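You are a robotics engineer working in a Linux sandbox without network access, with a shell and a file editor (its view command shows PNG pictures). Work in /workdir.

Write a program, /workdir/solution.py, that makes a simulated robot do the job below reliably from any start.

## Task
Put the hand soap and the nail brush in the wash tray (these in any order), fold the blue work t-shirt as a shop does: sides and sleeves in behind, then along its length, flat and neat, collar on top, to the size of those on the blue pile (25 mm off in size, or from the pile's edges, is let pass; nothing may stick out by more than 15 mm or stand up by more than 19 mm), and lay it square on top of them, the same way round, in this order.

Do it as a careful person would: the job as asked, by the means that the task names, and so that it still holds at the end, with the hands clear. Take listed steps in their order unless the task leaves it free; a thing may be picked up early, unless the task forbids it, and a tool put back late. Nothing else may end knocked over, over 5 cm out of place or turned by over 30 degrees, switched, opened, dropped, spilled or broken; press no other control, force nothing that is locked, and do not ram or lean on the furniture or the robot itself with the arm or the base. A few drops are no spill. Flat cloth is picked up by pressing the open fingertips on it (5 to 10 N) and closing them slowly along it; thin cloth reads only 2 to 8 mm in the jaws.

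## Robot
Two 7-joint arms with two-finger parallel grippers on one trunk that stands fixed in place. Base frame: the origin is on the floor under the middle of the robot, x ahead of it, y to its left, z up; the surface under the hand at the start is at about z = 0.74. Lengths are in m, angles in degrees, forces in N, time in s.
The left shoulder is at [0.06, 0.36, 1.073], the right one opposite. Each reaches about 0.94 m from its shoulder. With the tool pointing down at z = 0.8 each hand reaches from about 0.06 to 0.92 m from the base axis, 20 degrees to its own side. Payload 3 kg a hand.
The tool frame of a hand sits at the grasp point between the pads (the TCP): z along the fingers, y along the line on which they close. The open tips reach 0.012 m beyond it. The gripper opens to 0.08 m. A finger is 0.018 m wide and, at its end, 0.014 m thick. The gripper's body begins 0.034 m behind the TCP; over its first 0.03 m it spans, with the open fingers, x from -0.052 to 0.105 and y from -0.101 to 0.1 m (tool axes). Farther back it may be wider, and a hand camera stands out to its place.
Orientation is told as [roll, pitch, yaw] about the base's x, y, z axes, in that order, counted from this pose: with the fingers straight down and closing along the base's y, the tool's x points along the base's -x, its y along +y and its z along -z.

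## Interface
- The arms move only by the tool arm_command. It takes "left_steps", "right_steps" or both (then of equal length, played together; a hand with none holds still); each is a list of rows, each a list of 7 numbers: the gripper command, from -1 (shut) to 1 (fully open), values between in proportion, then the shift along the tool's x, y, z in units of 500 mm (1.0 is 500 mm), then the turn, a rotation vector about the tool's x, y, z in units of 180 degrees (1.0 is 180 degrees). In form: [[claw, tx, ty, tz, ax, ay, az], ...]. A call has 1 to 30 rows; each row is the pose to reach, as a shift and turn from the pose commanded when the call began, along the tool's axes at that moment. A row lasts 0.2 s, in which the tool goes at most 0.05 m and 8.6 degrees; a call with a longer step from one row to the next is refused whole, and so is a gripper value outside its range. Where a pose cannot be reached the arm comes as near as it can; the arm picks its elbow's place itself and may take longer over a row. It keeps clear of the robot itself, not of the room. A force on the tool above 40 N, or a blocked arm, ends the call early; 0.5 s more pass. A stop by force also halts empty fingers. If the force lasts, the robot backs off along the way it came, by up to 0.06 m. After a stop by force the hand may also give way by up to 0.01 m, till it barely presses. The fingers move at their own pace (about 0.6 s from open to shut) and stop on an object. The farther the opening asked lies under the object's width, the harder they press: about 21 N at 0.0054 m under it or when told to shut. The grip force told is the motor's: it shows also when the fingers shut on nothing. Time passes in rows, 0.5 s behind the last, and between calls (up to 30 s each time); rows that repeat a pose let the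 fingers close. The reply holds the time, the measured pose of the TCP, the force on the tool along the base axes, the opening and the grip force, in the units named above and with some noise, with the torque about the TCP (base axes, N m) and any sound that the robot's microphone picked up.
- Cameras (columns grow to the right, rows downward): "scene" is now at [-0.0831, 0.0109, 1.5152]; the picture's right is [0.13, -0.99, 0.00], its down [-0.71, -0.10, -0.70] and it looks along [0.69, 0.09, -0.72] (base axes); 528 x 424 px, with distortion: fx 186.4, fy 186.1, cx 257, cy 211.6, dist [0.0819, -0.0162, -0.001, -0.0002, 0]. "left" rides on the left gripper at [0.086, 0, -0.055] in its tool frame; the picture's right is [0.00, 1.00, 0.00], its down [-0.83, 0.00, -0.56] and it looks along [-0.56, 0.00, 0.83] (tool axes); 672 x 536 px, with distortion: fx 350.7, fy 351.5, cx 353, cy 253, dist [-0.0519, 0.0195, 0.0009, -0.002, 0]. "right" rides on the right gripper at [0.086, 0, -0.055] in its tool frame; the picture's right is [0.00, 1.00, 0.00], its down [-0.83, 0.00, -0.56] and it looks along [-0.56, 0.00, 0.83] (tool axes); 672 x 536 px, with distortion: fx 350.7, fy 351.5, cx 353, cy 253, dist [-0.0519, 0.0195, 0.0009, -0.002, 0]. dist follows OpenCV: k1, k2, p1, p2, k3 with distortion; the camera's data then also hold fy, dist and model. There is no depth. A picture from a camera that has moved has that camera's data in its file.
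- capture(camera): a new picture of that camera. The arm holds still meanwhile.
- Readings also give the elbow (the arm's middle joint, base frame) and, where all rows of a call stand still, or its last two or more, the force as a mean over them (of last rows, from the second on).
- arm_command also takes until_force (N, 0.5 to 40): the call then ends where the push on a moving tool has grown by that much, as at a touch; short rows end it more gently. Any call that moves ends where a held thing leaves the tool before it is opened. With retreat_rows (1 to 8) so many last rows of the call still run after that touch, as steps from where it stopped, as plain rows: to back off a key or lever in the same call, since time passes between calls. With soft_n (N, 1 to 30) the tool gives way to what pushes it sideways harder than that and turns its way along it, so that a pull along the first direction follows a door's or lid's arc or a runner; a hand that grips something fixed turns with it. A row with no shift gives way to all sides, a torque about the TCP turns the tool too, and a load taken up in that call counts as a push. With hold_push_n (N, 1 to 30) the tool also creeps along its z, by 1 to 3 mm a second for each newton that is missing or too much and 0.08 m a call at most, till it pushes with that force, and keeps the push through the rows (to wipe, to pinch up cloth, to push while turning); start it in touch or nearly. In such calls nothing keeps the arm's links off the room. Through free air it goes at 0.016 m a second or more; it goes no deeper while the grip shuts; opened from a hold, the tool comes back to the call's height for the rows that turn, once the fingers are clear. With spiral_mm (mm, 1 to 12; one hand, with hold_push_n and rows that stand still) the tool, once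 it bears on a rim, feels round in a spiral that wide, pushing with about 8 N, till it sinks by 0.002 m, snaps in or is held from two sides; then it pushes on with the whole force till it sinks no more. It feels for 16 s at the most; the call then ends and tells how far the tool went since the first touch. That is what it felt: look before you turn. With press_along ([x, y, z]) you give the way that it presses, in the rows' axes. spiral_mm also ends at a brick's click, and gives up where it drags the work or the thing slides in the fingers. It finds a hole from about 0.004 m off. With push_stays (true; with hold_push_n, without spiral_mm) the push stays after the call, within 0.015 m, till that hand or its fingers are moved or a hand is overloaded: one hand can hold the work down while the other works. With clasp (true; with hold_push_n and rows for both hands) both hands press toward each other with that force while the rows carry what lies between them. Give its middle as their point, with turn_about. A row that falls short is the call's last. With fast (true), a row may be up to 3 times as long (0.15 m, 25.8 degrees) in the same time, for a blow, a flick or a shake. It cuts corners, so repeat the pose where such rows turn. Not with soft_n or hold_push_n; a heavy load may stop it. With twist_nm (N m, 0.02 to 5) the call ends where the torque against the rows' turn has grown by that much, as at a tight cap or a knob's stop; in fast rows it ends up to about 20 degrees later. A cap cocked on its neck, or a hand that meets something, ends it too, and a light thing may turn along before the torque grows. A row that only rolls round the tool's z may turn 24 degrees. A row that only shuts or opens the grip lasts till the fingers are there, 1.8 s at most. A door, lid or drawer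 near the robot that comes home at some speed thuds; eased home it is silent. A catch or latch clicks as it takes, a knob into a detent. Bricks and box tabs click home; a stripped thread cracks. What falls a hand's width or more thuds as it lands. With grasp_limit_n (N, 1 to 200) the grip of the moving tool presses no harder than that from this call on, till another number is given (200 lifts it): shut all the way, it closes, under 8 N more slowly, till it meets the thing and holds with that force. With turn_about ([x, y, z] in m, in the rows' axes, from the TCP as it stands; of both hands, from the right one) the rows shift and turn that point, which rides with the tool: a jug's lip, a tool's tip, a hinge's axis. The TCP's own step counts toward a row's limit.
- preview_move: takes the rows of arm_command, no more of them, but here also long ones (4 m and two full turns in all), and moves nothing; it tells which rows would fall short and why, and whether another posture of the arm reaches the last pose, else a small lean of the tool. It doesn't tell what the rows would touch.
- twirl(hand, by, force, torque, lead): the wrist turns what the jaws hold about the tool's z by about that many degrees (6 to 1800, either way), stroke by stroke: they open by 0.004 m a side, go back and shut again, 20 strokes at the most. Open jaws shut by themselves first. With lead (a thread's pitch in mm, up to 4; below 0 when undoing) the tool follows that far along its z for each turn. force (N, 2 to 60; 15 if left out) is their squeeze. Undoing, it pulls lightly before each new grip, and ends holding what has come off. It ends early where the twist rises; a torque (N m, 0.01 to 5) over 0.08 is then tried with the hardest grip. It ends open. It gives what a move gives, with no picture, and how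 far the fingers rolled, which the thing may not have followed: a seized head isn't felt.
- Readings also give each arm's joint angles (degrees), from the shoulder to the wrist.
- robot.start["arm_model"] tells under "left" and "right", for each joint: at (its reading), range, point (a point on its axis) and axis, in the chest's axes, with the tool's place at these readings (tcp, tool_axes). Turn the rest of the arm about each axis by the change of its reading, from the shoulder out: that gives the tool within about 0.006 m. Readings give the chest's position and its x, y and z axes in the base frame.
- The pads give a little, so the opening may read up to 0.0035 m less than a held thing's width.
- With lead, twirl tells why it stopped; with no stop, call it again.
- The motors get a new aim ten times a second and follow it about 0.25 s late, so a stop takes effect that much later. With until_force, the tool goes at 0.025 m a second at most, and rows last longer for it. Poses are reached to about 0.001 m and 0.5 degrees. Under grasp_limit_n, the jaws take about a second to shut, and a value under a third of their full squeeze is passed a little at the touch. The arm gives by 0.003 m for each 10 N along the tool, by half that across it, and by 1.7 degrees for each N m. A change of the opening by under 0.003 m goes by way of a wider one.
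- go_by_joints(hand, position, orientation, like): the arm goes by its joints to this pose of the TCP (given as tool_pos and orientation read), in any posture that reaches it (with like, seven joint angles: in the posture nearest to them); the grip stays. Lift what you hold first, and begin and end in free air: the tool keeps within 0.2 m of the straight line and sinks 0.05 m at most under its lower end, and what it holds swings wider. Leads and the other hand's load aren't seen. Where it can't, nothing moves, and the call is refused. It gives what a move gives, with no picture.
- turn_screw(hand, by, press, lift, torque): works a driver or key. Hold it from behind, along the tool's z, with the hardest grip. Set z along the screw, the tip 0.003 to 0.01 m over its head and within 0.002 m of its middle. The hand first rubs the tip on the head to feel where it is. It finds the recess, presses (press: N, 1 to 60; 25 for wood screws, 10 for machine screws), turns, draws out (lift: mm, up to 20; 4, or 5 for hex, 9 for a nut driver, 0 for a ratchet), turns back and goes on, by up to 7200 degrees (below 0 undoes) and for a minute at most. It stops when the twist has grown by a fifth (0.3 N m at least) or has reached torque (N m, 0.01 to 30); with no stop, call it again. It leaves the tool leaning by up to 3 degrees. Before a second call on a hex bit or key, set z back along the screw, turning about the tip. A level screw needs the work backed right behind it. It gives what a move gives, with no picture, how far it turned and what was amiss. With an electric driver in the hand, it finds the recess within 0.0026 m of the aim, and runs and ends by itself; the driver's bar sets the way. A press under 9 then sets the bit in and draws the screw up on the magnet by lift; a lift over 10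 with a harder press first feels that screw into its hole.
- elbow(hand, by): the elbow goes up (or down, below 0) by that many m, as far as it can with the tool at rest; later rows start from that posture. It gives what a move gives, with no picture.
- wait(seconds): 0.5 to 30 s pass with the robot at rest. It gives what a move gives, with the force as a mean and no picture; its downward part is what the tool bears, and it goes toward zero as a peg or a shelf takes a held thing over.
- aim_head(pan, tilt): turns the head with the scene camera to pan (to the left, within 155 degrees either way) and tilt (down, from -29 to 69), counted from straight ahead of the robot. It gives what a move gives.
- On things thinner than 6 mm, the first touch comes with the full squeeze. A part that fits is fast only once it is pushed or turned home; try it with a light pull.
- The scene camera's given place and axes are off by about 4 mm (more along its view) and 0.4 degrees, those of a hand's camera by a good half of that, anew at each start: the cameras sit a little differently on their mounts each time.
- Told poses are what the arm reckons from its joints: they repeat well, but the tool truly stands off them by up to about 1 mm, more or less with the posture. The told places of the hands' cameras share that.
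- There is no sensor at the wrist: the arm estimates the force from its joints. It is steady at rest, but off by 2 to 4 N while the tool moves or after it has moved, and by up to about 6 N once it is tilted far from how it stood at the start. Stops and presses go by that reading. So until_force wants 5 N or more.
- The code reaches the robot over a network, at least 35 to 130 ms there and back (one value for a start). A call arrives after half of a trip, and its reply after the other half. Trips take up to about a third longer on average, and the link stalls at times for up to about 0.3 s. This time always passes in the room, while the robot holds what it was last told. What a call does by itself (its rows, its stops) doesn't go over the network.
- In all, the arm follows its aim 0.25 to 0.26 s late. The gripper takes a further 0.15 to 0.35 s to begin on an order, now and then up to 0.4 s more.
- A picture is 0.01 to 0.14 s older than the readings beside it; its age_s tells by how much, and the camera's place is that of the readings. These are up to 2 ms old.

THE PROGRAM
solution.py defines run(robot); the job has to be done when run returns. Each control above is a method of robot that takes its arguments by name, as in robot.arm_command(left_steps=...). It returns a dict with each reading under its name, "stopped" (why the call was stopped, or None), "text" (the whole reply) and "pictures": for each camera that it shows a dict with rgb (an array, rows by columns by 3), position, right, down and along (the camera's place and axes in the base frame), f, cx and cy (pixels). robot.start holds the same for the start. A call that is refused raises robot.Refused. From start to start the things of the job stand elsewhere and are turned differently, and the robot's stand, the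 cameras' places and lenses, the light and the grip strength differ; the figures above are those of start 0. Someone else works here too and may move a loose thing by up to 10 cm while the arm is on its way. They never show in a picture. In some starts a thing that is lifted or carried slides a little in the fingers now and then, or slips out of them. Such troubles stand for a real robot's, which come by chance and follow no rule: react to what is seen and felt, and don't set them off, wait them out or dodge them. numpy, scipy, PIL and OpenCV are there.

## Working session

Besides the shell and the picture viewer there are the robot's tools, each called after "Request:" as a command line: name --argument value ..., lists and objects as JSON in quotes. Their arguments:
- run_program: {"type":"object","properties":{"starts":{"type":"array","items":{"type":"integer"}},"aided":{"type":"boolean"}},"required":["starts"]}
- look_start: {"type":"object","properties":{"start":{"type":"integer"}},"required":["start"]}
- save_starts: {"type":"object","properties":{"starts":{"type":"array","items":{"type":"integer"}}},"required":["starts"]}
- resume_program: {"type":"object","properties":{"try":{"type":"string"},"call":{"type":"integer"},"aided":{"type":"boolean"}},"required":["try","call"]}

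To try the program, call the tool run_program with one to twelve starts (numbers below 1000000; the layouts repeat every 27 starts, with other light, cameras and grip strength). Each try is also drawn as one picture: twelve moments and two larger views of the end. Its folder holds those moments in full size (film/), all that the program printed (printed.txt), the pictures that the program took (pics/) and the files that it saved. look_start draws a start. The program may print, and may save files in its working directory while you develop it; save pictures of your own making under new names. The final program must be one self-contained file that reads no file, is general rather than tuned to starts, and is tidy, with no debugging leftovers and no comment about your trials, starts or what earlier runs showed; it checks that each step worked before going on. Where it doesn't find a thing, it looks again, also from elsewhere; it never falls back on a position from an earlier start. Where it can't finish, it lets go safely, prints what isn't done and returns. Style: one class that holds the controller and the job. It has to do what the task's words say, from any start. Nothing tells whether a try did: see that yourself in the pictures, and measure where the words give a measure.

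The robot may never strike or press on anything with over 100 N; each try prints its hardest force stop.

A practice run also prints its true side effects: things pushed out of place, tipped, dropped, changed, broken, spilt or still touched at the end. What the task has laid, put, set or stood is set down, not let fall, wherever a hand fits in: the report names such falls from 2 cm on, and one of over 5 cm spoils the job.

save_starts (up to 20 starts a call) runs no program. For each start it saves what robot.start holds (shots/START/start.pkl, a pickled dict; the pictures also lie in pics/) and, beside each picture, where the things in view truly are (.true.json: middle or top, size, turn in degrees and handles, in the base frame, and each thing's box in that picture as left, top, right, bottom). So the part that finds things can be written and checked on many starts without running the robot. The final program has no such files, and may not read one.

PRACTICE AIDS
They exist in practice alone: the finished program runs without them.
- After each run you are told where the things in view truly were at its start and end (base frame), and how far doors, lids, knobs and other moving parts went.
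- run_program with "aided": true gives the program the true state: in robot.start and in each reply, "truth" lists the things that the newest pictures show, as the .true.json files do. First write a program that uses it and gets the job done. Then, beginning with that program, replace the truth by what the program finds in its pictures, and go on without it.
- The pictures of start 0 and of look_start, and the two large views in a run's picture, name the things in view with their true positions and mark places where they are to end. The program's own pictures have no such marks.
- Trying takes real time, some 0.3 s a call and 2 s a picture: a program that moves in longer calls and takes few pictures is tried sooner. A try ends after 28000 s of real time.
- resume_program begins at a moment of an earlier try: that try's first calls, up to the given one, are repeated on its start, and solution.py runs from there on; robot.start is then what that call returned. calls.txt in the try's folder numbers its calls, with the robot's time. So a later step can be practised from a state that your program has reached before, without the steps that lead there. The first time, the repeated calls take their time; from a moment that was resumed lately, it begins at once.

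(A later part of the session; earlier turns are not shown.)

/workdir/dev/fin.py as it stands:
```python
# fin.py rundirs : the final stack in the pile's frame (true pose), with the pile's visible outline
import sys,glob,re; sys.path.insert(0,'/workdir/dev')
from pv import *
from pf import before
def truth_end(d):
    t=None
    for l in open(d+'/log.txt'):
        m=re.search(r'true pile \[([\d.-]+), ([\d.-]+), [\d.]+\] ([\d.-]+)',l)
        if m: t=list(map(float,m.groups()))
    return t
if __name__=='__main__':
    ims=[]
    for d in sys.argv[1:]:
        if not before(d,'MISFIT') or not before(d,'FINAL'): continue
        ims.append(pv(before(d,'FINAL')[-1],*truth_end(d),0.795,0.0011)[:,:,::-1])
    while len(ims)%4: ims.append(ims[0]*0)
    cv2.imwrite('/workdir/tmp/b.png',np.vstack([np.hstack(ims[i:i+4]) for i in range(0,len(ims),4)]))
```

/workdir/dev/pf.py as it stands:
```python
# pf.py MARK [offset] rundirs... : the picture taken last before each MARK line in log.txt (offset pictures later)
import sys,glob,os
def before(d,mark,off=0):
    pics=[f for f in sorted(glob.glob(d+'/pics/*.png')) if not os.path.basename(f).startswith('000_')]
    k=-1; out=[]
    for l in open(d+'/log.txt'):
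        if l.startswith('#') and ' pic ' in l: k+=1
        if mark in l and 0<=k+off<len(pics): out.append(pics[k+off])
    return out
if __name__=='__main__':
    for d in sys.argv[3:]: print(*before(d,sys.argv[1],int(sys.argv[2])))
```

Request:
run_program --starts '[0,1,2,3,4,5,6,7,8,9,10,11]' --aided true

```text
start 0: the program ran to its end; ended at 247 s after 128 calls; force stops 0; side effects: wash tray was pushed out of place; shop pile was pushed out of place; picture: runs/034_start0/film.png
truly, at the start (base frame, m): hand soap middle [0.604, -0.107, 0.752], turned -89.0 degrees; wash tray top [0.695, 0.33, 0.744], turned -90.0 degrees; nail brush middle [0.621, -0.206, 0.753], turned -115.0 degrees; blue work t-shirt middle [0.768, -0.025, 0.764], its own corners (two of the hem, then the upper outer ends) [[0.737, 0.151, 0.75], [0.764, 0.064, 0.741], [0.823, 0.102, 0.741], [0.798, 0.022, 0.784]], the middle of its top edge [0.762, 0.011, 0.776], 22% lying open; wash tray middle [0.695, 0.33, 0.751], turned -90.0 degrees; folded blue t-shirt middle [0.803, -0.542, 0.769], turned -97.0 degrees; folded blue t-shirt middle [0.807, -0.555, 0.749], turned -99.0 degrees
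truly, at the end (base frame, m): hand soap middle [0.724, 0.668, 0.756], turned -90.0 degrees; wash tray top [0.694, 0.666, 0.744], turned -90.0 degrees; nail brush middle [0.66, 0.665, 0.757], turned -90.0 degrees; blue work t-shirt middle [0.637, -0.365, 0.792], its own corners (two of the hem, then the upper outer ends) [[0.708, -0.194, 0.786], [0.779, -0.336, 0.79], [0.739, -0.326, 0.788], [0.705, -0.308, 0.787]], the middle of its top edge [0.784, -0.267, 0.781], 30% lying open; folded blue t-shirt middle [0.648, -0.357, 0.769], turned -58.0 degrees; folded blue t-shirt middle [0.651, -0.368, 0.749], turned -60.0 degrees
variant 0.052 0
strip [  0.702  -0.135 -89.488   0.697   0.27 ]
misfit (array([0.006, 0.019, 0.011, 0.008]), array([0.01 , 0.003, 0.003, 0.021]))

start 1: the program ran to its end; ended at 270 s after 138 calls; force stops 2, the hardest at 40 N; side effects: wash tray was pushed out of place; shop pile was pushed out of place; picture: runs/034_start1/film.png
truly, at the start (base frame, m): hand soap middle [0.606, -0.103, 0.752], turned -61.0 degrees; wash tray top [0.695, 0.33, 0.744], turned -90.0 degrees; nail brush middle [0.589, -0.272, 0.753], turned -77.0 degrees; blue work t-shirt middle [0.768, -0.025, 0.764], its own corners (two of the hem, then the upper outer ends) [[0.737, 0.151, 0.75], [0.764, 0.064, 0.741], [0.823, 0.102, 0.741], [0.798, 0.022, 0.784]], the middle of its top edge [0.762, 0.011, 0.776], 22% lying open; wash tray middle [0.695, 0.33, 0.751], turned -90.0 degrees; folded blue t-shirt middle [0.821, -0.409, 0.769], turned -90.0 degrees; folded blue t-shirt middle [0.827, -0.418, 0.749], turned -93.0 degrees
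truly, at the end (base frame, m): hand soap middle [0.719, 0.652, 0.756], turned -90.0 degrees; wash tray top [0.695, 0.658, 0.744], turned -90.0 degrees; nail brush middle [0.658, 0.656, 0.757], turned -90.0 degrees; blue work t-shirt middle [0.639, -0.363, 0.792], its own corners (two of the hem, then the upper outer ends) [[0.728, -0.203, 0.792], [0.809, -0.419, 0.8], [0.74, -0.348, 0.797], [0.708, -0.319, 0.784]], the middle of its top edge [0.788, -0.262, 0.781], 30% lying open; folded blue t-shirt middle [0.656, -0.354, 0.769], turned -59.0 degrees; folded blue t-shirt middle [0.658, -0.365, 0.749], turned -61.0 degrees
variant 0.052 15
strip [  0.68   -0.108 -90.255   0.689   0.268]
misfit (array([0.011, 0.02 , 0.012, 0.009]), array([0.019, 0.021, 0.003, 0.017]))

start 2: the program ran to its end; ended at 292 s after 146 calls; force stops 0; side effects: shop pile was pushed out of place; wash tray was pushed out of place; picture: runs/034_start2/film.png
truly, at the start (base frame, m): hand soap middle [0.591, -0.099, 0.752], turned -73.0 degrees; wash tray top [0.695, 0.33, 0.744], turned -90.0 degrees; nail brush middle [0.585, -0.294, 0.753], turned -99.0 degrees; blue work t-shirt middle [0.768, -0.025, 0.764], its own corners (two of the hem, then the upper outer ends) [[0.737, 0.15, 0.75], [0.764, 0.064, 0.741], [0.823, 0.102, 0.741], [0.798, 0.021, 0.784]], the middle of its top edge [0.762, 0.011, 0.776], 22% lying open; wash tray middle [0.695, 0.33, 0.751], turned -90.0 degrees
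truly, at the end (base frame, m): hand soap middle [0.725, 0.661, 0.756], turned -92.0 degrees; wash tray top [0.697, 0.664, 0.744], turned -90.0 degrees; nail brush middle [0.662, 0.665, 0.757], turned -90.0 degrees; blue work t-shirt middle [0.625, -0.34, 0.794], its own corners (two of the hem, then the upper outer ends) [[0.714, -0.248, 0.783], [0.755, -0.318, 0.788], [0.691, -0.291, 0.785], [0.707, -0.347, 0.793]], the middle of its top edge [0.781, -0.241, 0.781], 27% lying open; folded blue t-shirt middle [0.64, -0.34, 0.769], turned -58.0 degrees; folded blue t-shirt middle [0.643, -0.351, 0.749], turned -60.0 degrees
variant 0.072 0
strip [  0.682  -0.132 -89.884   0.688   0.262]
misfit (array([ 0.002, -0.007,  0.011,  0.016]), array([0.004, 0.003, 0.002, 0.015]))

start 3: the program ran to its end; ended at 269 s after 135 calls; force stops 0; side effects: wash tray was pushed out of place; shop pile was pushed out of place; picture: runs/034_start3/film.png
truly, at the start (base frame, m): hand soap middle [0.617, -0.145, 0.752], turned -98.0 degrees; wash tray top [0.695, 0.33, 0.744], turned -90.0 degrees; nail brush middle [0.69, -0.271, 0.753], turned -102.0 degrees; blue work t-shirt middle [0.768, -0.025, 0.764], its own corners (two of the hem, then the upper outer ends) [[0.737, 0.15, 0.75], [0.764, 0.064, 0.741], [0.823, 0.102, 0.741], [0.798, 0.021, 0.784]], the middle of its top edge [0.762, 0.011, 0.776], 22% lying open; wash tray middle [0.695, 0.33, 0.751], turned -90.0 degrees
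truly, at the end (base frame, m): hand soap middle [0.724, 0.655, 0.756], turned -90.0 degrees; wash tray top [0.695, 0.658, 0.744], turned -90.0 degrees; nail brush middle [0.656, 0.656, 0.757], turned -90.0 degrees; blue work t-shirt middle [0.703, 0.213, 0.748], its own corners (two of the hem, then the upper outer ends) [[0.761, 0.58, 0.742], [0.664, 0.551, 0.742], [0.728, 0.061, 0.741], [0.667, 0.028, 0.748]], the middle of its top edge [0.665, -0.09, 0.742], 51% lying open; folded blue t-shirt middle [0.636, -0.346, 0.769], turned -57.0 degrees; folded blue t-shirt middle [0.639, -0.357, 0.749], turned -60.0 degrees
variant 0.072 12
strip [  0.704  -0.113 -89.427   0.686   0.264]
Not done: shirt (the pile is not to be seen).

start 4: the program ran to its end; ended at 274 s after 141 calls; force stops 0; side effects: shop pile was pushed out of place; wash tray was pushed out of place; picture: runs/034_start4/film.png
truly, at the start (base frame, m): hand soap middle [0.667, -0.247, 0.752], turned -103.0 degrees; wash tray top [0.695, 0.33, 0.744], turned -90.0 degrees; nail brush middle [0.585, -0.322, 0.753], turned -85.0 degrees; blue work t-shirt middle [0.768, -0.025, 0.764], its own corners (two of the hem, then the upper outer ends) [[0.737, 0.15, 0.75], [0.764, 0.064, 0.741], [0.823, 0.102, 0.741], [0.798, 0.021, 0.784]], the middle of its top edge [0.762, 0.011, 0.776], 22% lying open; wash tray middle [0.695, 0.33, 0.751], turned -90.0 degrees
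truly, at the end (base frame, m): hand soap middle [0.721, 0.657, 0.756], turned -90.0 degrees; wash tray top [0.696, 0.66, 0.744], turned -90.0 degrees; nail brush middle [0.66, 0.659, 0.757], turned -90.0 degrees; blue work t-shirt middle [0.636, -0.37, 0.791], its own corners (two of the hem, then the upper outer ends) [[0.72, -0.213, 0.791], [0.803, -0.36, 0.785], [0.725, -0.32, 0.798], [0.718, -0.337, 0.805]], the middle of its top edge [0.783, -0.278, 0.781], 30% lying open; folded blue t-shirt middle [0.656, -0.367, 0.769], turned -59.0 degrees; folded blue t-shirt middle [0.658, -0.379, 0.749], turned -61.0 degrees
variant 0.036 0
strip [  0.688  -0.13  -89.651   0.695   0.26 ]
misfit (array([ 0.014,  0.01 ,  0.012, -0.002]), array([0.015, 0.016, 0.002, 0.019]))

start 5: the program ran to its end; ended at 281 s after 141 calls; force stops 0; side effects: wash tray was pushed out of place; shop pile was pushed out of place; picture: runs/034_start5/film.png
truly, at the start (base frame, m): hand soap middle [0.675, -0.236, 0.752], turned -81.0 degrees; wash tray top [0.695, 0.33, 0.744], turned -90.0 degrees; nail brush middle [0.591, -0.269, 0.753], turned -115.0 degrees; blue work t-shirt middle [0.768, -0.025, 0.764], its own corners (two of the hem, then the upper outer ends) [[0.737, 0.15, 0.75], [0.764, 0.064, 0.741], [0.823, 0.102, 0.741], [0.798, 0.021, 0.784]], the middle of its top edge [0.762, 0.011, 0.776], 22% lying open; wash tray middle [0.695, 0.33, 0.751], turned -90.0 degrees
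truly, at the end (base frame, m): hand soap middle [0.72, 0.662, 0.756], turned -90.0 degrees; wash tray top [0.694, 0.663, 0.744], turned -90.0 degrees; nail brush middle [0.657, 0.663, 0.757], turned -90.0 degrees; blue work t-shirt middle [0.632, -0.354, 0.792], its own corners (two of the hem, then the upper outer ends) [[0.702, -0.251, 0.791], [0.765, -0.358, 0.797], [0.724, -0.31, 0.786], [0.728, -0.318, 0.798]], the middle of its top edge [0.798, -0.256, 0.779], 30% lying open; folded blue t-shirt middle [0.637, -0.353, 0.769], turned -57.0 degrees; folded blue t-shirt middle [0.639, -0.364, 0.749], turned -60.0 degrees
variant 0.062 8
strip [  0.699  -0.12  -88.903   0.681   0.256]
misfit (array([0.006, 0.007, 0.013, 0.027]), array([0.016, 0.01 , 0.003, 0.017]))

start 6: the program ran to its end; ended at 252 s after 128 calls; force stops 0; side effects: wash tray was pushed out of place; shop pile was pushed out of place; picture: runs/034_start6/film.png
truly, at the start (base frame, m): hand soap middle [0.608, -0.086, 0.752], turned -81.0 degrees; wash tray top [0.695, 0.33, 0.744], turned -90.0 degrees; nail brush middle [0.61, -0.217, 0.753], turned -84.0 degrees; blue work t-shirt middle [0.768, -0.025, 0.764], its own corners (two of the hem, then the upper outer ends) [[0.737, 0.15, 0.75], [0.764, 0.064, 0.741], [0.823, 0.102, 0.741], [0.798, 0.021, 0.784]], the middle of its top edge [0.762, 0.011, 0.776], 22% lying open; wash tray middle [0.695, 0.33, 0.751], turned -90.0 degrees; folded blue t-shirt middle [0.85, -0.462, 0.769], turned -94.0 degrees
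truly, at the end (base frame, m): hand soap middle [0.722, 0.648, 0.756], turned -90.0 degrees; wash tray top [0.696, 0.654, 0.744], turned -91.0 degrees; nail brush middle [0.659, 0.651, 0.757], turned -91.0 degrees; blue work t-shirt middle [0.637, -0.362, 0.792], its own corners (two of the hem, then the upper outer ends) [[0.74, -0.237, 0.786], [0.803, -0.349, 0.79], [0.727, -0.338, 0.785], [0.72, -0.345, 0.799]], the middle of its top edge [0.78, -0.254, 0.781], 29% lying open; folded blue t-shirt middle [0.654, -0.353, 0.769], turned -58.0 degrees; folded blue t-shirt middle [0.657, -0.364, 0.749], turned -60.0 degrees
variant 0.052 0
strip [  0.7    -0.119 -88.874   0.677   0.267]
misfit (array([0.004, 0.011, 0.01 , 0.004]), array([0.011, 0.006, 0.003, 0.015]))

start 7: the program ran to its end; ended at 167 s after 87 calls; force stops 0; side effects: shop tee on the floor; wash tray was pushed out of place; picture: runs/034_start7/film.png
truly, at the start (base frame, m): hand soap middle [0.593, -0.199, 0.752], turned -76.0 degrees; wash tray top [0.695, 0.33, 0.744], turned -90.0 degrees; nail brush middle [0.585, -0.336, 0.753], turned -104.0 degrees; blue work t-shirt middle [0.768, -0.025, 0.764], its own corners (two of the hem, then the upper outer ends) [[0.737, 0.15, 0.75], [0.764, 0.064, 0.741], [0.823, 0.102, 0.741], [0.798, 0.021, 0.784]], the middle of its top edge [0.762, 0.011, 0.776], 22% lying open; wash tray middle [0.695, 0.33, 0.751], turned -90.0 degrees; folded blue t-shirt middle [0.831, -0.421, 0.769], turned -96.0 degrees
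truly, at the end (base frame, m): hand soap middle [0.722, 0.644, 0.756], turned -90.0 degrees; wash tray top [0.694, 0.651, 0.744], turned -90.0 degrees; nail brush middle [0.654, 0.646, 0.757], turned -89.0 degrees; blue work t-shirt middle [0.451, 0.269, 0.024], its own corners (two of the hem, then the upper outer ends) [[0.302, 0.426, 0.005], [0.51, 0.45, 0.005], [0.57, 0.302, 0.001], [0.495, 0.139, 0.001]], the middle of its top edge [0.57, 0.209, 0.003], 26% lying open; folded blue t-shirt middle [0.831, -0.421, 0.769], turned -96.0 degrees; folded blue t-shirt middle [0.835, -0.435, 0.749], turned -98.0 degrees; wash tray middle [0.694, 0.651, 0.751], turned -90.0 degrees
variant 0.052 15
Not done: shirt (a hand does not get where it should (stopped in row 12 (right hand): the held thing left the tool; the commanded pose is now the measured one)).

start 8: the program ran to its end; ended at 292 s after 146 calls; force stops 0; side effects: shop pile was pushed out of place; wash tray was pushed out of place; picture: runs/034_start8/film.png
truly, at the start (base frame, m): hand soap middle [0.609, -0.075, 0.752], turned -69.0 degrees; wash tray top [0.695, 0.33, 0.744], turned -90.0 degrees; nail brush middle [0.633, -0.225, 0.753], turned -119.0 degrees; blue work t-shirt middle [0.768, -0.025, 0.764], its own corners (two of the hem, then the upper outer ends) [[0.737, 0.15, 0.75], [0.764, 0.064, 0.741], [0.823, 0.102, 0.741], [0.798, 0.021, 0.784]], the middle of its top edge [0.762, 0.011, 0.776], 22% lying open; wash tray middle [0.695, 0.33, 0.751], turned -90.0 degrees; folded blue t-shirt middle [0.776, -0.525, 0.769], turned -78.0 degrees; folded blue t-shirt middle [0.781, -0.526, 0.749], turned -81.0 degrees
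truly, at the end (base frame, m): hand soap middle [0.726, 0.666, 0.756], turned -90.0 degrees; wash tray top [0.696, 0.667, 0.744], turned -90.0 degrees; nail brush middle [0.661, 0.667, 0.757], turned -91.0 degrees; blue work t-shirt middle [0.625, -0.344, 0.794], its own corners (two of the hem, then the upper outer ends) [[0.718, -0.182, 0.785], [0.759, -0.315, 0.786], [0.707, -0.305, 0.784], [0.702, -0.313, 0.803]], the middle of its top edge [0.775, -0.258, 0.781], 29% lying open; folded blue t-shirt middle [0.641, -0.336, 0.769], turned -59.0 degrees; folded blue t-shirt middle [0.644, -0.348, 0.749], turned -61.0 degrees
variant 0.072 0
strip [  0.687  -0.13  -89.744   0.693   0.27 ]
misfit (array([0.007, 0.009, 0.011, 0.006]), array([0.011, 0.006, 0.003, 0.018]))

start 9: the program ran to its end; ended at 267 s after 135 calls; force stops 1, the hardest at 46 N; side effects: wash tray was pushed out of place; shop pile was pushed out of place; picture: runs/034_start9/film.png
truly, at the start (base frame, m): hand soap middle [0.613, -0.108, 0.752], turned -87.0 degrees; wash tray top [0.695, 0.33, 0.744], turned -90.0 degrees; nail brush middle [0.612, -0.259, 0.753], turned -103.0 degrees; blue work t-shirt middle [0.768, -0.025, 0.764], its own corners (two of the hem, then the upper outer ends) [[0.737, 0.15, 0.75], [0.764, 0.064, 0.741], [0.823, 0.102, 0.741], [0.798, 0.021, 0.784]], the middle of its top edge [0.762, 0.011, 0.776], 22% lying open; wash tray middle [0.695, 0.33, 0.751], turned -90.0 degrees; folded blue t-shirt middle [0.835, -0.532, 0.769], turned -82.0 degrees; folded blue t-shirt middle [0.839, -0.531, 0.749], turned -84.0 degrees
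truly, at the end (base frame, m): hand soap middle [0.721, 0.651, 0.756], turned -89.0 degrees; wash tray top [0.696, 0.658, 0.744], turned -90.0 degrees; nail brush middle [0.657, 0.657, 0.757], turned -89.0 degrees; blue work t-shirt middle [0.689, 0.101, 0.776], its own corners (two of the hem, then the upper outer ends) [[0.754, 0.112, 0.742], [0.604, 0.099, 0.742], [0.676, 0.08, 0.741], [0.687, 0.099, 0.741]], the middle of its top edge [0.712, -0.002, 0.742], 17% lying open; folded blue t-shirt middle [0.647, -0.335, 0.769], turned -59.0 degrees; folded blue t-shirt middle [0.65, -0.347, 0.749], turned -61.0 degrees
variant 0.072 12
strip [  0.687  -0.104 -90.      0.686   0.266]
Not done: shirt (a hand does not get where it should (out of reach)).

start 10: the program ran to its end; ended at 270 s after 141 calls; force stops 0; side effects: wash tray was pushed out of place; shop pile was pushed out of place; picture: runs/034_start10/film.png
truly, at the start (base frame, m): hand soap middle [0.626, -0.198, 0.752], turned -69.0 degrees; wash tray top [0.695, 0.33, 0.744], turned -90.0 degrees; nail brush middle [0.6, -0.3, 0.753], turned -94.0 degrees; blue work t-shirt middle [0.768, -0.025, 0.764], its own corners (two of the hem, then the upper outer ends) [[0.737, 0.15, 0.75], [0.764, 0.064, 0.741], [0.823, 0.102, 0.741], [0.798, 0.021, 0.784]], the middle of its top edge [0.762, 0.011, 0.776], 22% lying open; wash tray middle [0.695, 0.33, 0.751], turned -90.0 degrees; folded blue t-shirt middle [0.8, -0.516, 0.769], turned -84.0 degrees; folded blue t-shirt middle [0.805, -0.518, 0.749], turned -87.0 degrees
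truly, at the end (base frame, m): hand soap middle [0.72, 0.656, 0.756], turned -90.0 degrees; wash tray top [0.696, 0.661, 0.744], turned -90.0 degrees; nail brush middle [0.658, 0.66, 0.757], turned -90.0 degrees; blue work t-shirt middle [0.638, -0.36, 0.79], its own corners (two of the hem, then the upper outer ends) [[0.731, -0.221, 0.784], [0.831, -0.4, 0.787], [0.7, -0.325, 0.784], [0.728, -0.305, 0.791]], the middle of its top edge [0.791, -0.271, 0.781], 31% lying open; folded blue t-shirt middle [0.66, -0.366, 0.769], turned -60.0 degrees; folded blue t-shirt middle [0.663, -0.378, 0.749], turned -62.0 degrees
variant 0.036 0
strip [  0.689  -0.121 -88.997   0.684   0.27 ]
misfit (array([0.028, 0.003, 0.009, 0.004]), array([0.02 , 0.008, 0.002, 0.015]))

start 11: the program ran to its end; ended at 256 s after 128 calls; force stops 0; side effects: shop pile was pushed out of place; wash tray was pushed out of place; picture: runs/034_start11/film.png
truly, at the start (base frame, m): hand soap middle [0.588, -0.08, 0.752], turned -93.0 degrees; wash tray top [0.695, 0.33, 0.744], turned -90.0 degrees; nail brush middle [0.592, -0.254, 0.753], turned -89.0 degrees; blue work t-shirt middle [0.768, -0.025, 0.764], its own corners (two of the hem, then the upper outer ends) [[0.737, 0.15, 0.75], [0.764, 0.064, 0.741], [0.823, 0.102, 0.741], [0.798, 0.021, 0.784]], the middle of its top edge [0.762, 0.011, 0.776], 22% lying open; wash tray middle [0.695, 0.33, 0.751], turned -90.0 degrees
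truly, at the end (base frame, m): hand soap middle [0.724, 0.662, 0.756], turned -90.0 degrees; wash tray top [0.695, 0.662, 0.744], turned -90.0 degrees; nail brush middle [0.664, 0.661, 0.757], turned -90.0 degrees; blue work t-shirt middle [0.646, -0.35, 0.793], its own corners (two of the hem, then the upper outer ends) [[0.703, -0.19, 0.806], [0.781, -0.321, 0.786], [0.727, -0.284, 0.785], [0.723, -0.326, 0.796]], the middle of its top edge [0.79, -0.24, 0.781], 29% lying open; folded blue t-shirt middle [0.657, -0.344, 0.769], turned -58.0 degrees; folded blue t-shirt middle [0.659, -0.355, 0.749], turned -60.0 degrees
variant 0.062 8
strip [  0.703  -0.132 -88.643   0.691   0.268]
misfit (array([0.003, 0.007, 0.012, 0.017]), array([0.011, 0.005, 0.003, 0.019]))
```

```bash
cd /workdir; python dev/st.py runs/034_start{0,6,1,2,8,4,10,5,11}; python - <<'E'
import cv2
im=cv2.imread('/workdir/tmp/c.png'); print(im.shape)
E
```

```text
034_start0 pct 10/50/90/99 [10. 20. 29. 38.] true top [57]
034_start6 pct 10/50/90/99 [14. 21. 26. 34.] true top [39]
034_start1 pct 10/50/90/99 [20. 30. 39. 60.] true top [41]
034_start2 pct 10/50/90/99 [17. 25. 37. 41.] true top [44]
034_start8 pct 10/50/90/99 [23. 32. 37. 44.] true top [39]
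034_start4 pct 10/50/90/99 [16. 22. 29. 35.] true top [38]
034_start10 pct 10/50/90/99 [11. 18. 24. 30.] true top [37]
034_start5 pct 10/50/90/99 [18. 25. 31. 37.] true top [40]
034_start11 pct 10/50/90/99 [17. 26. 35. 44.] true top [47]
(2400, 1440, 3)
```

View /workdir/tmp/c.png

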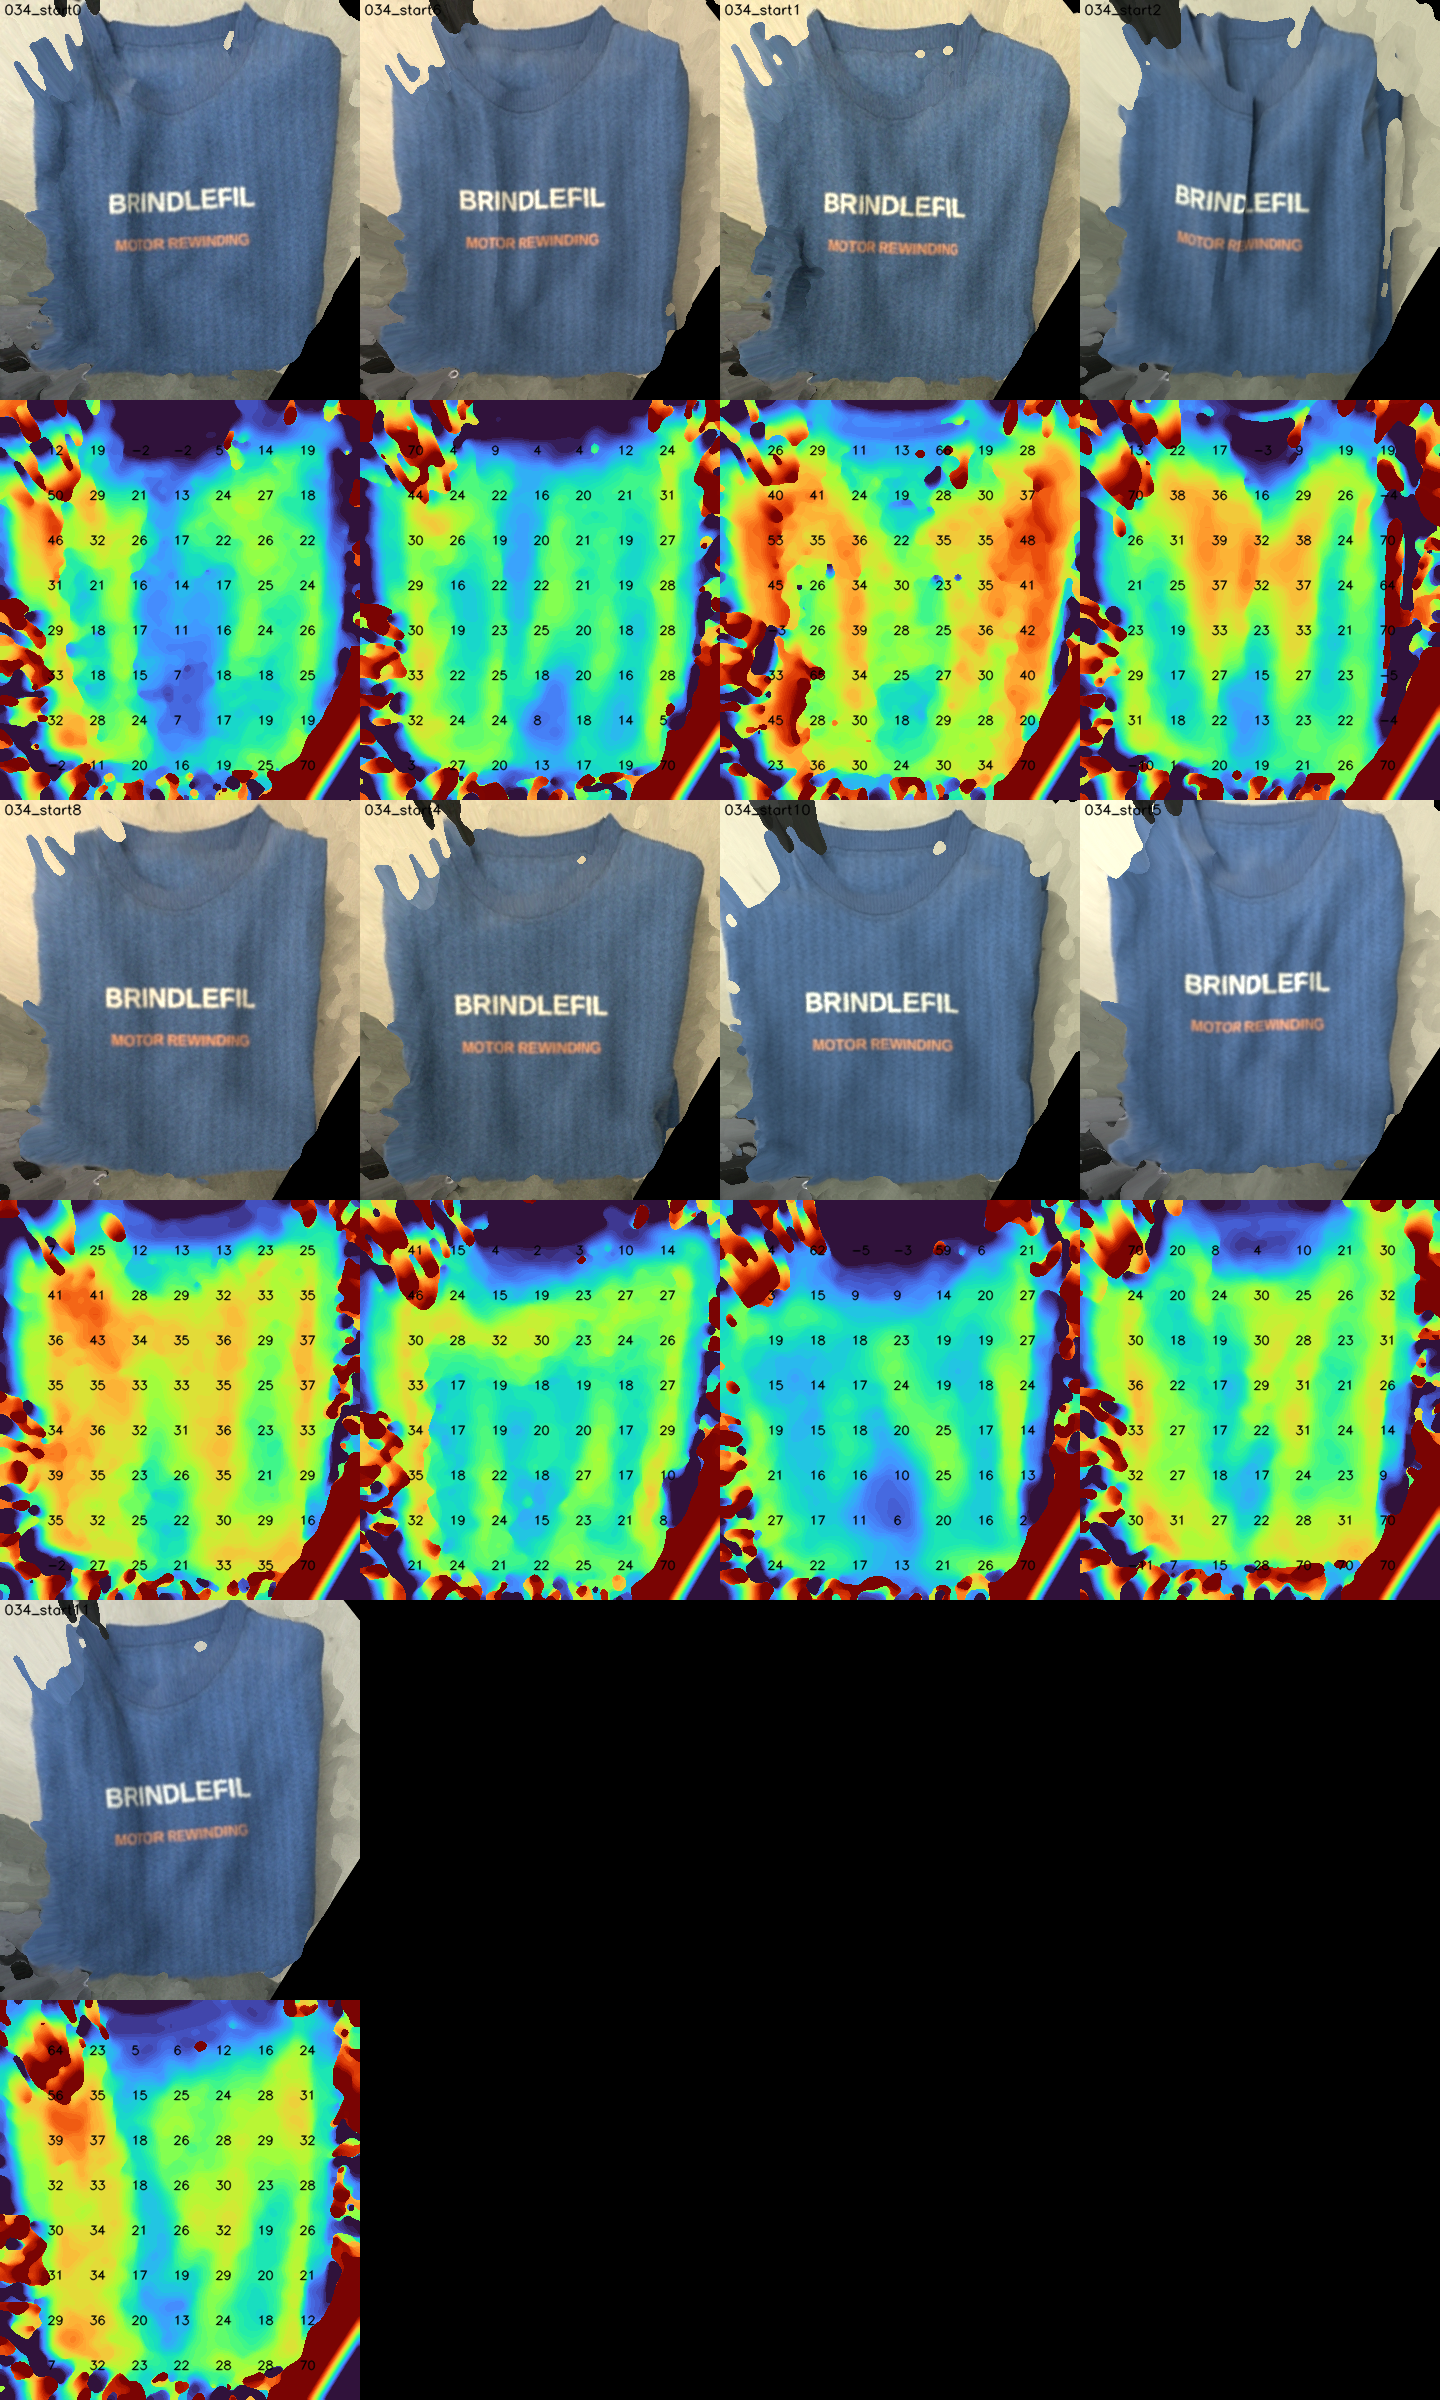

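```bash
cd /workdir; python dev/fin.py runs/034_start{0,6,1,2,8,4,10,5,11}; for s in 7 3 9; do echo == $s; grep -n -B22 -m1 "^Traceback" runs/034_start$s/log.txt | cut -c1-240; done; grep -c UNWIND runs/034_start*/log.txt | tr '\n' ' '
```

```text
== 7
160-   FOLDLINE None
161-#69 t=135.8 r=873 spread_shirt>take_far_side  
162-      l [0.876 0.39  0.905] [ 0. 10.  0.] op 0.08 F [0.5, -0.5, 0.8] 
163-      r [ 0.86  -0.068  0.906] [180.  26.   0.] op 0.08 F [-2.7, 0.2, 1.6] 
164-#70 t=137.6 r=881 take_far_side>pinch  
165-      l [0.877 0.39  0.771] [ 0. 10.  0.] op 0.056 F [1.4, -0.3, 0.3] 
166-      r [ 0.86  -0.068  0.772] [180.  26.   0.] op 0.056 F [-1.1, 0.8, 1.9] 
167-#71 t=138.8 r=900 take_far_side>pinch  
168-      l [0.877 0.39  0.757] [ 0. 10.  0.] op 0.056 F [0.6, 2.5, 4.7] 
169-      r [ 0.861 -0.068  0.76 ] [180.  26.   0.] op 0.0559 F [-2.5, -0.5, 6.7] 
170-#72 t=144.3 r=996 pinch>grip  
171-      l [0.877 0.389 0.758] [-0. 10. -0.] op 0.0044 F [1.6, 0.3, 4.4] 
172-      r [ 0.861 -0.067  0.761] [180.  26.   0.] op 0.0086 F [-0.3, 2.5, 6.2]  OFF [0.002 0.001 0.004 0.27  0.099 0.402]
173-        q [13.9, 77.7, 13.5, 47.2, -35.3, 34.0, -140.5]
174-#73 pic scene {'own_corners': [[0.879, 0.39, 0.751], [0.532, 0.403, 0.647], [0.51, -0.067, 0.486], [0.878, -0.028, 0.759]], 'neck': [0.6, -0.179, 0.742], 'top_z': 0.771}
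175-      true pile [0.831, -0.421, 0.769] -6.0
176-#74 t=147.4 r=1074 lead>sweep  STOP stopped in row 12 (right hand): the held thing left the tool; the comm
177-      l [0.695 0.256 1.011] [ 0.  1. -0.] op 0.0042 F [-0.1, -1.2, 4.8]  OFF [ 0.145 -0.104 -0.289  0.198  0.701 -0.298]
178-        q [11.4, 19.7, -2.4, 101.4, 1.2, 58.3, 8.7]
179-      r [ 0.695 -0.149  1.106] [180.   2.   0.] op 0.0 F [-2.9, -0.4, 1.6]  OFF [ 0.145  0.012 -0.254  0.1    1.6    0.003]
180-        q [-7.2, 23.1, 31.5, 86.2, -13.0, 72.8, -154.3]
181-        TEXT left joints allow a turn about the tool's z of: [250.0, -120.0] | right joints allow a turn about the tool's z of: [280.0, -60.0] | stopped in row 12 (right hand): the held thing left the tool; the commanded pose is now the
182:Traceback (most recent call last):
== 3
276-   spot pile None
277-#116 t=248.9 r=1832 survey>raise_hands  
278-      l [0.549 0.249 1.25 ] [0. 0. 0.] op 0.0799 F [0.6, -0.1, -2.4] 
279-      r [ 0.551 -0.4    1.25 ] [-0. -0. -0.] op 0.0799 F [0.2, -0.2, -1.0] 
280-#117 pic left {'own_corners': [[0.761, 0.58, 0.742], [0.664, 0.551, 0.742], [0.728, 0.061, 0.741], [0.667, 0.028, 0.748]], 'neck': [0.665, -0.09, 0.742], 'top_z': 0.773}
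281-#118 pic right {'own_corners': [[0.761, 0.58, 0.742], [0.664, 0.551, 0.742], [0.728, 0.061, 0.741], [0.667, 0.028, 0.748]], 'neck': [0.665, -0.09, 0.742], 'top_z': 0.773}
282-   spot pile None
283-   spot pile None
284-#119 t=252.0 r=1838 survey>raise_hands  
285-      l [0.548 0.55  1.249] [0. 0. 0.] op 0.0799 F [1.0, -2.0, -1.2] 
286-      r [ 0.551 -0.099  1.249] [ 0. -0. -0.] op 0.0799 F [1.6, -0.1, 0.6] 
287-#120 pic left {'own_corners': [[0.761, 0.58, 0.742], [0.664, 0.551, 0.742], [0.728, 0.061, 0.741], [0.667, 0.028, 0.748]], 'neck': [0.665, -0.09, 0.742], 'top_z': 0.773}
288-#121 pic right {'own_corners': [[0.761, 0.58, 0.742], [0.664, 0.551, 0.742], [0.728, 0.061, 0.741], [0.667, 0.028, 0.748]], 'neck': [0.665, -0.09, 0.742], 'top_z': 0.773}
289-   spot pile None
290-   spot pile None
291-#122 t=257.0 r=1847 survey>raise_hands  
292-      l [0.55 0.   1.25] [ 0.  0. -0.] op 0.0799 F [0.1, -0.9, -1.1] 
293-      r [ 0.552 -0.599  1.25 ] [ 0. -0. -0.] op 0.0799 F [0.7, -0.3, 0.4] 
294-#123 pic left {'own_corners': [[0.761, 0.58, 0.742], [0.664, 0.551, 0.742], [0.728, 0.061, 0.741], [0.667, 0.028, 0.748]], 'neck': [0.665, -0.09, 0.742], 'top_z': 0.773}
295-#124 pic right {'own_corners': [[0.761, 0.58, 0.742], [0.664, 0.551, 0.742], [0.728, 0.061, 0.741], [0.667, 0.028, 0.748]], 'neck': [0.665, -0.09, 0.742], 'top_z': 0.773}
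296-   spot pile None
297-   spot pile None
298:Traceback (most recent call last):
== 9
281-   spot pile [ 0.632 -0.345 30.04   0.349  0.277]
282-#117 t=236.8 r=1741 fold_and_stack>lift_by_cross_fold  
283-      l [0.748 0.308 0.906] [-180.  -12.    0.] op 0.08 F [-0.9, 1.6, -0.9] 
284-      r [0.626 0.007 0.877] [ 0. 30.  0.] op 0.08 F [2.6, 1.3, -0.6] 
285-#118 t=239.1 r=1743 fold_and_stack>lift_by_cross_fold  
286-      l [0.749 0.258 0.826] [-180.  -12.    0.] op 0.08 F [-0.7, 1.0, -0.5] 
287-      r [0.624 0.257 0.827] [ 0. 30.  0.] op 0.08 F [1.8, -2.1, -1.3] 
288-#119 t=240.3 r=1751 lift_by_cross_fold>pinch  
289-      l [0.749 0.258 0.771] [-180.  -12.    0.] op 0.08 F [-1.1, 1.7, 1.1] 
290-      r [0.624 0.257 0.773] [ 0. 30.  0.] op 0.08 F [3.2, -0.7, -0.8] 
291-#120 t=241.4 r=1770 lift_by_cross_fold>pinch  
292-      l [0.749 0.259 0.758] [-180.  -12.    0.] op 0.0798 F [-1.5, 1.9, 4.3] 
293-      r [0.625 0.257 0.759] [ 0. 30.  0.] op 0.08 F [1.8, -1.4, 2.3] 
294-#121 t=247.0 r=1895 pinch>grip  
295-      l [0.749 0.259 0.758] [-180.  -12.   -0.] op 0.0071 F [-1.4, 1.1, 5.3] 
296-      r [0.625 0.257 0.76 ] [ 0. 30.  0.] op 0.0065 F [2.2, -1.1, 2.4] 
297-#122 t=250.4 r=1964 lift_by_cross_fold>sweep  
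298-      l [0.746 0.102 1.047] [-164.    4.  -14.] op 0.0071 F [-0.4, 2.6, -1.6]  OFF [  0.021   0.137  -0.103 -24.475  -9.292  -0.125]
299-        q [-21.5, 42.7, 55.1, 81.8, -25.0, 62.3, -131.4]
300-      r [0.626 0.076 1.037] [15. 11. 12.] op 0.0063 F [2.2, 1.5, -1.2]  OFF [ -0.009   0.201  -0.113 -32.019  -1.265   6.589]
301-        q [8.2, 27.0, 33.6, 96.1, -15.9, 46.0, 31.9]
302-        TEXT right hand out of reach, approached as far as the arm can: row 10 (row 10: the arm would meet the other arm; short by 0.02 m and 3.0 degrees) | left joints allow a turn about the tool's z of: [90.0, 0.0] | right joints allo
303:Traceback (most recent call last):
runs/034_start0/log.txt:2 runs/034_start1/log.txt:2 runs/034_start10/log.txt:2 runs/034_start11/log.txt:2 runs/034_start2/log.txt:2 runs/034_start3/log.txt:1 runs/034_start4/log.txt:2 runs/034_start5/log.txt:2 runs/034_start6/log.txt:2 runs/034_start7/log.txt:1 runs/034_start8/log.txt:2 runs/034_start9/log.txt:1 
```

View /workdir/tmp/b.png

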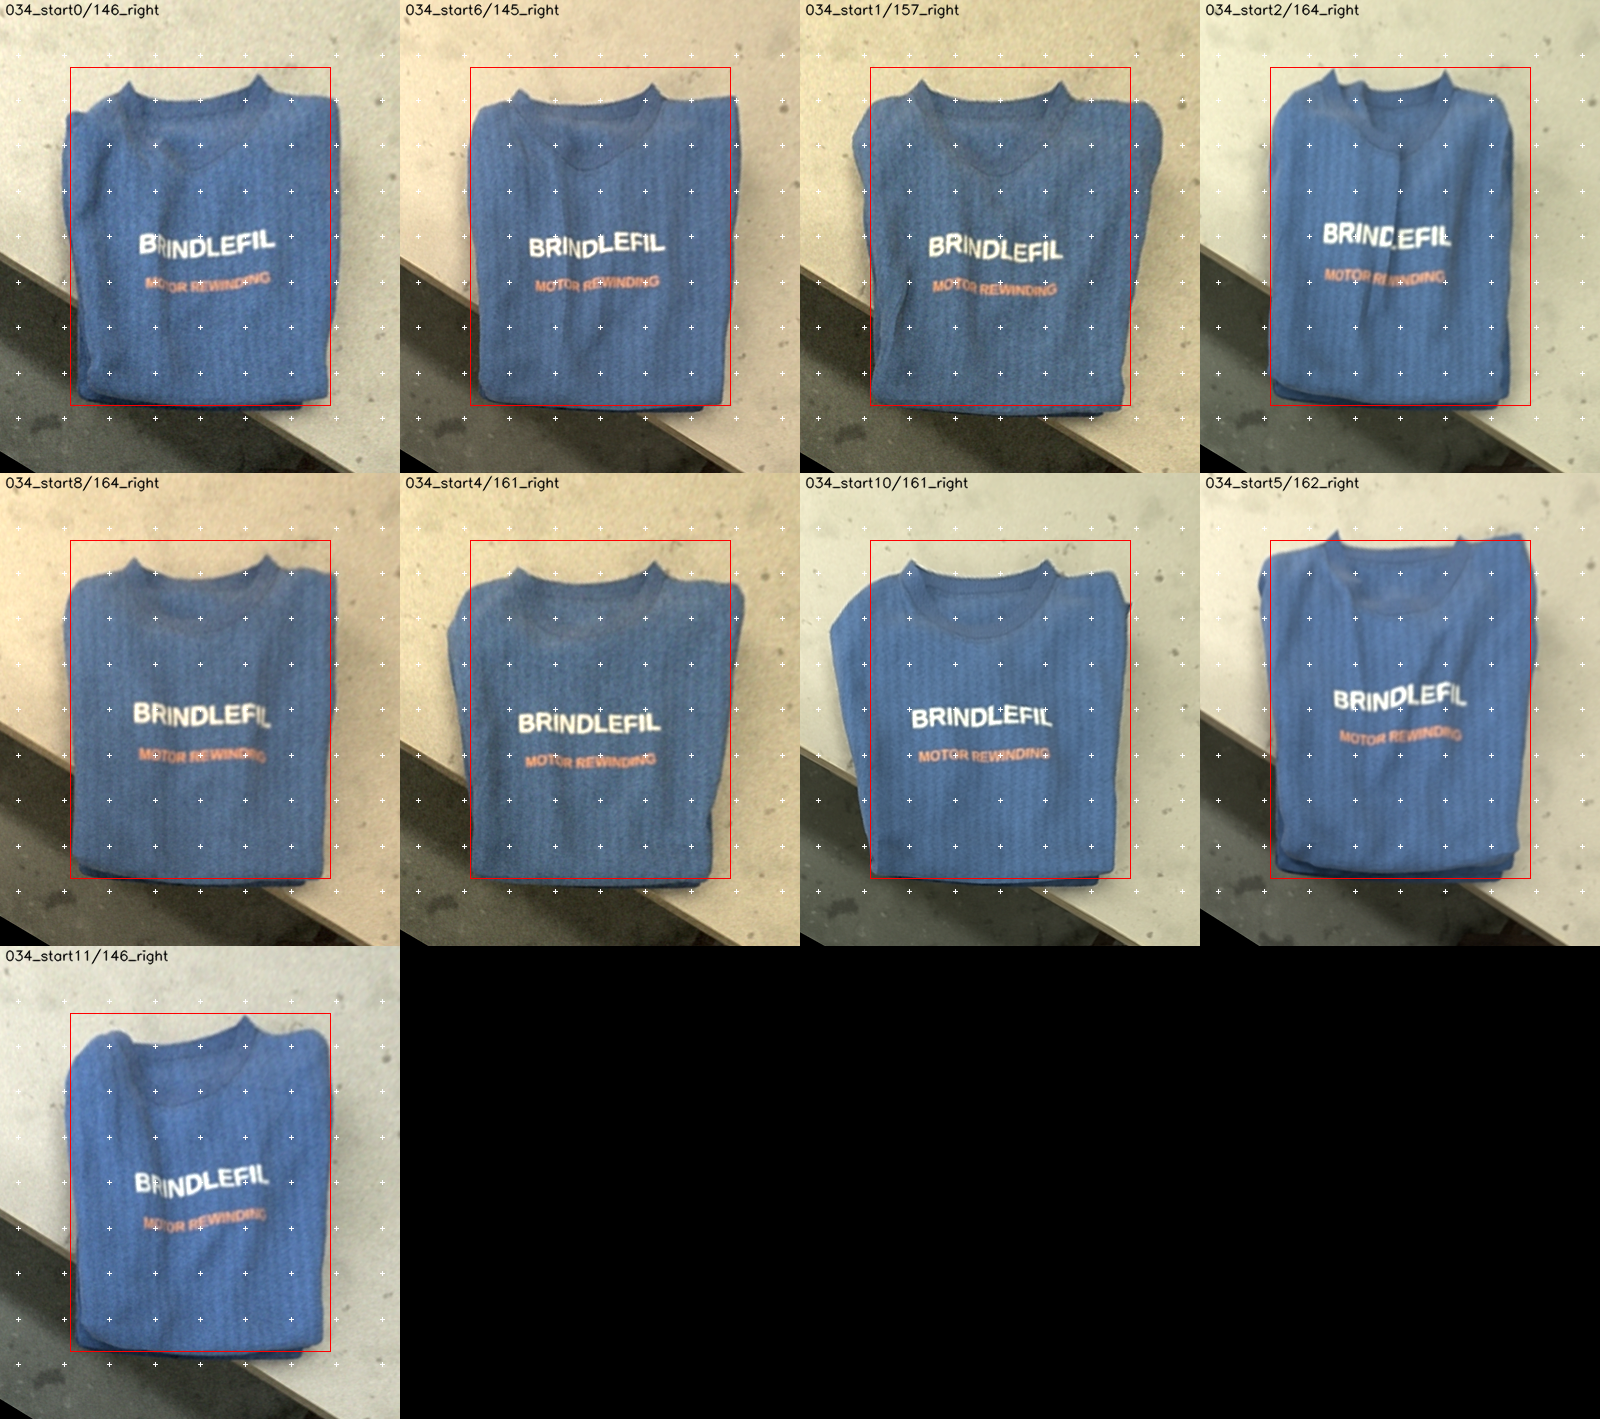

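```bash
cd /workdir; grep -l "left the tool" runs/*/log.txt | while read f; do grep -h "STOP.*left the tool" $f | cut -c1-110 | sed "s|^|$f |"; done; grep -l "slipped from a hand" runs/*/log.txt; ls runs | wc -l; python - <<'E'
import sys; sys.path.insert(0,'/workdir/dev')
from t2 import *
from pf import before
d='/workdir/runs/034_start3'
print(before(d,'spot pile None')[:3])
E
grep -n "spot pile\|STRIP\|true pile" runs/034_start3/log.txt | tail -22
```

```text
runs/012_start25/log.txt #9 t=16.3 r=24 stow>carry  STOP stopped in row 14 (left hand): the held thing left the tool; the comma
runs/013_start3/log.txt #68 t=159.0 r=804 fold_sides>lead  STOP stopped in row 5 (right hand): the held thing left the tool; the comma
runs/021_start8/log.txt #9 t=15.4 r=51 stow>carry  STOP stopped in row 14 (left hand): the held thing left the tool; the comma
runs/029_start19/log.txt #12 t=18.1 r=29 stow>carry  STOP stopped in row 8 (right hand): the held thing left the tool; the comma
runs/031_start6/log.txt #22 t=40.1 r=55 stow>carry  STOP stopped in row 8 (right hand): the held thing left the tool; the comma
runs/032_start25/log.txt #9 t=14.9 r=21 stow>carry  STOP stopped in row 9 (left hand): the held thing left the tool; the comman
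runs/034_start7/log.txt #74 t=147.4 r=1074 lead>sweep  STOP stopped in row 12 (right hand): the held thing left the tool; the comm
runs/013_start3/log.txt
runs/027_start17/log.txt
140
['/workdir/runs/034_start3/pics/138_right.png', '/workdir/runs/034_start3/pics/141_right.png', '/workdir/runs/034_start3/pics/141_right.png']
15:      true pile [0.822, -0.539, 0.769] -12.0
34:      true pile [0.822, -0.539, 0.769] -12.0
46:      true pile [0.822, -0.539, 0.769] -12.0
70:      true pile [0.822, -0.539, 0.769] -12.0
91:      true pile [0.822, -0.539, 0.769] -12.0
106:      true pile [0.822, -0.539, 0.769] -12.0
128:      true pile [0.822, -0.539, 0.769] -12.0
152:      true pile [0.822, -0.539, 0.769] -12.0
193:      true pile [0.822, -0.539, 0.769] -12.0
245:   STRIP [  0.704  -0.113 -89.427   0.686   0.264]
249:   spot pile [  0.807  -0.535 -12.771   0.347   0.281]
263:   spot pile [  0.663  -0.521 -13.139   0.347   0.281]
276:   spot pile None
282:   spot pile None
283:   spot pile None
289:   spot pile None
290:   spot pile None
296:   spot pile None
297:   spot pile None
327:      true pile [0.636, -0.346, 0.769] 33.0
332:      true pile [0.636, -0.346, 0.769] 33.0
337:      true pile [0.636, -0.346, 0.769] 33.0
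```

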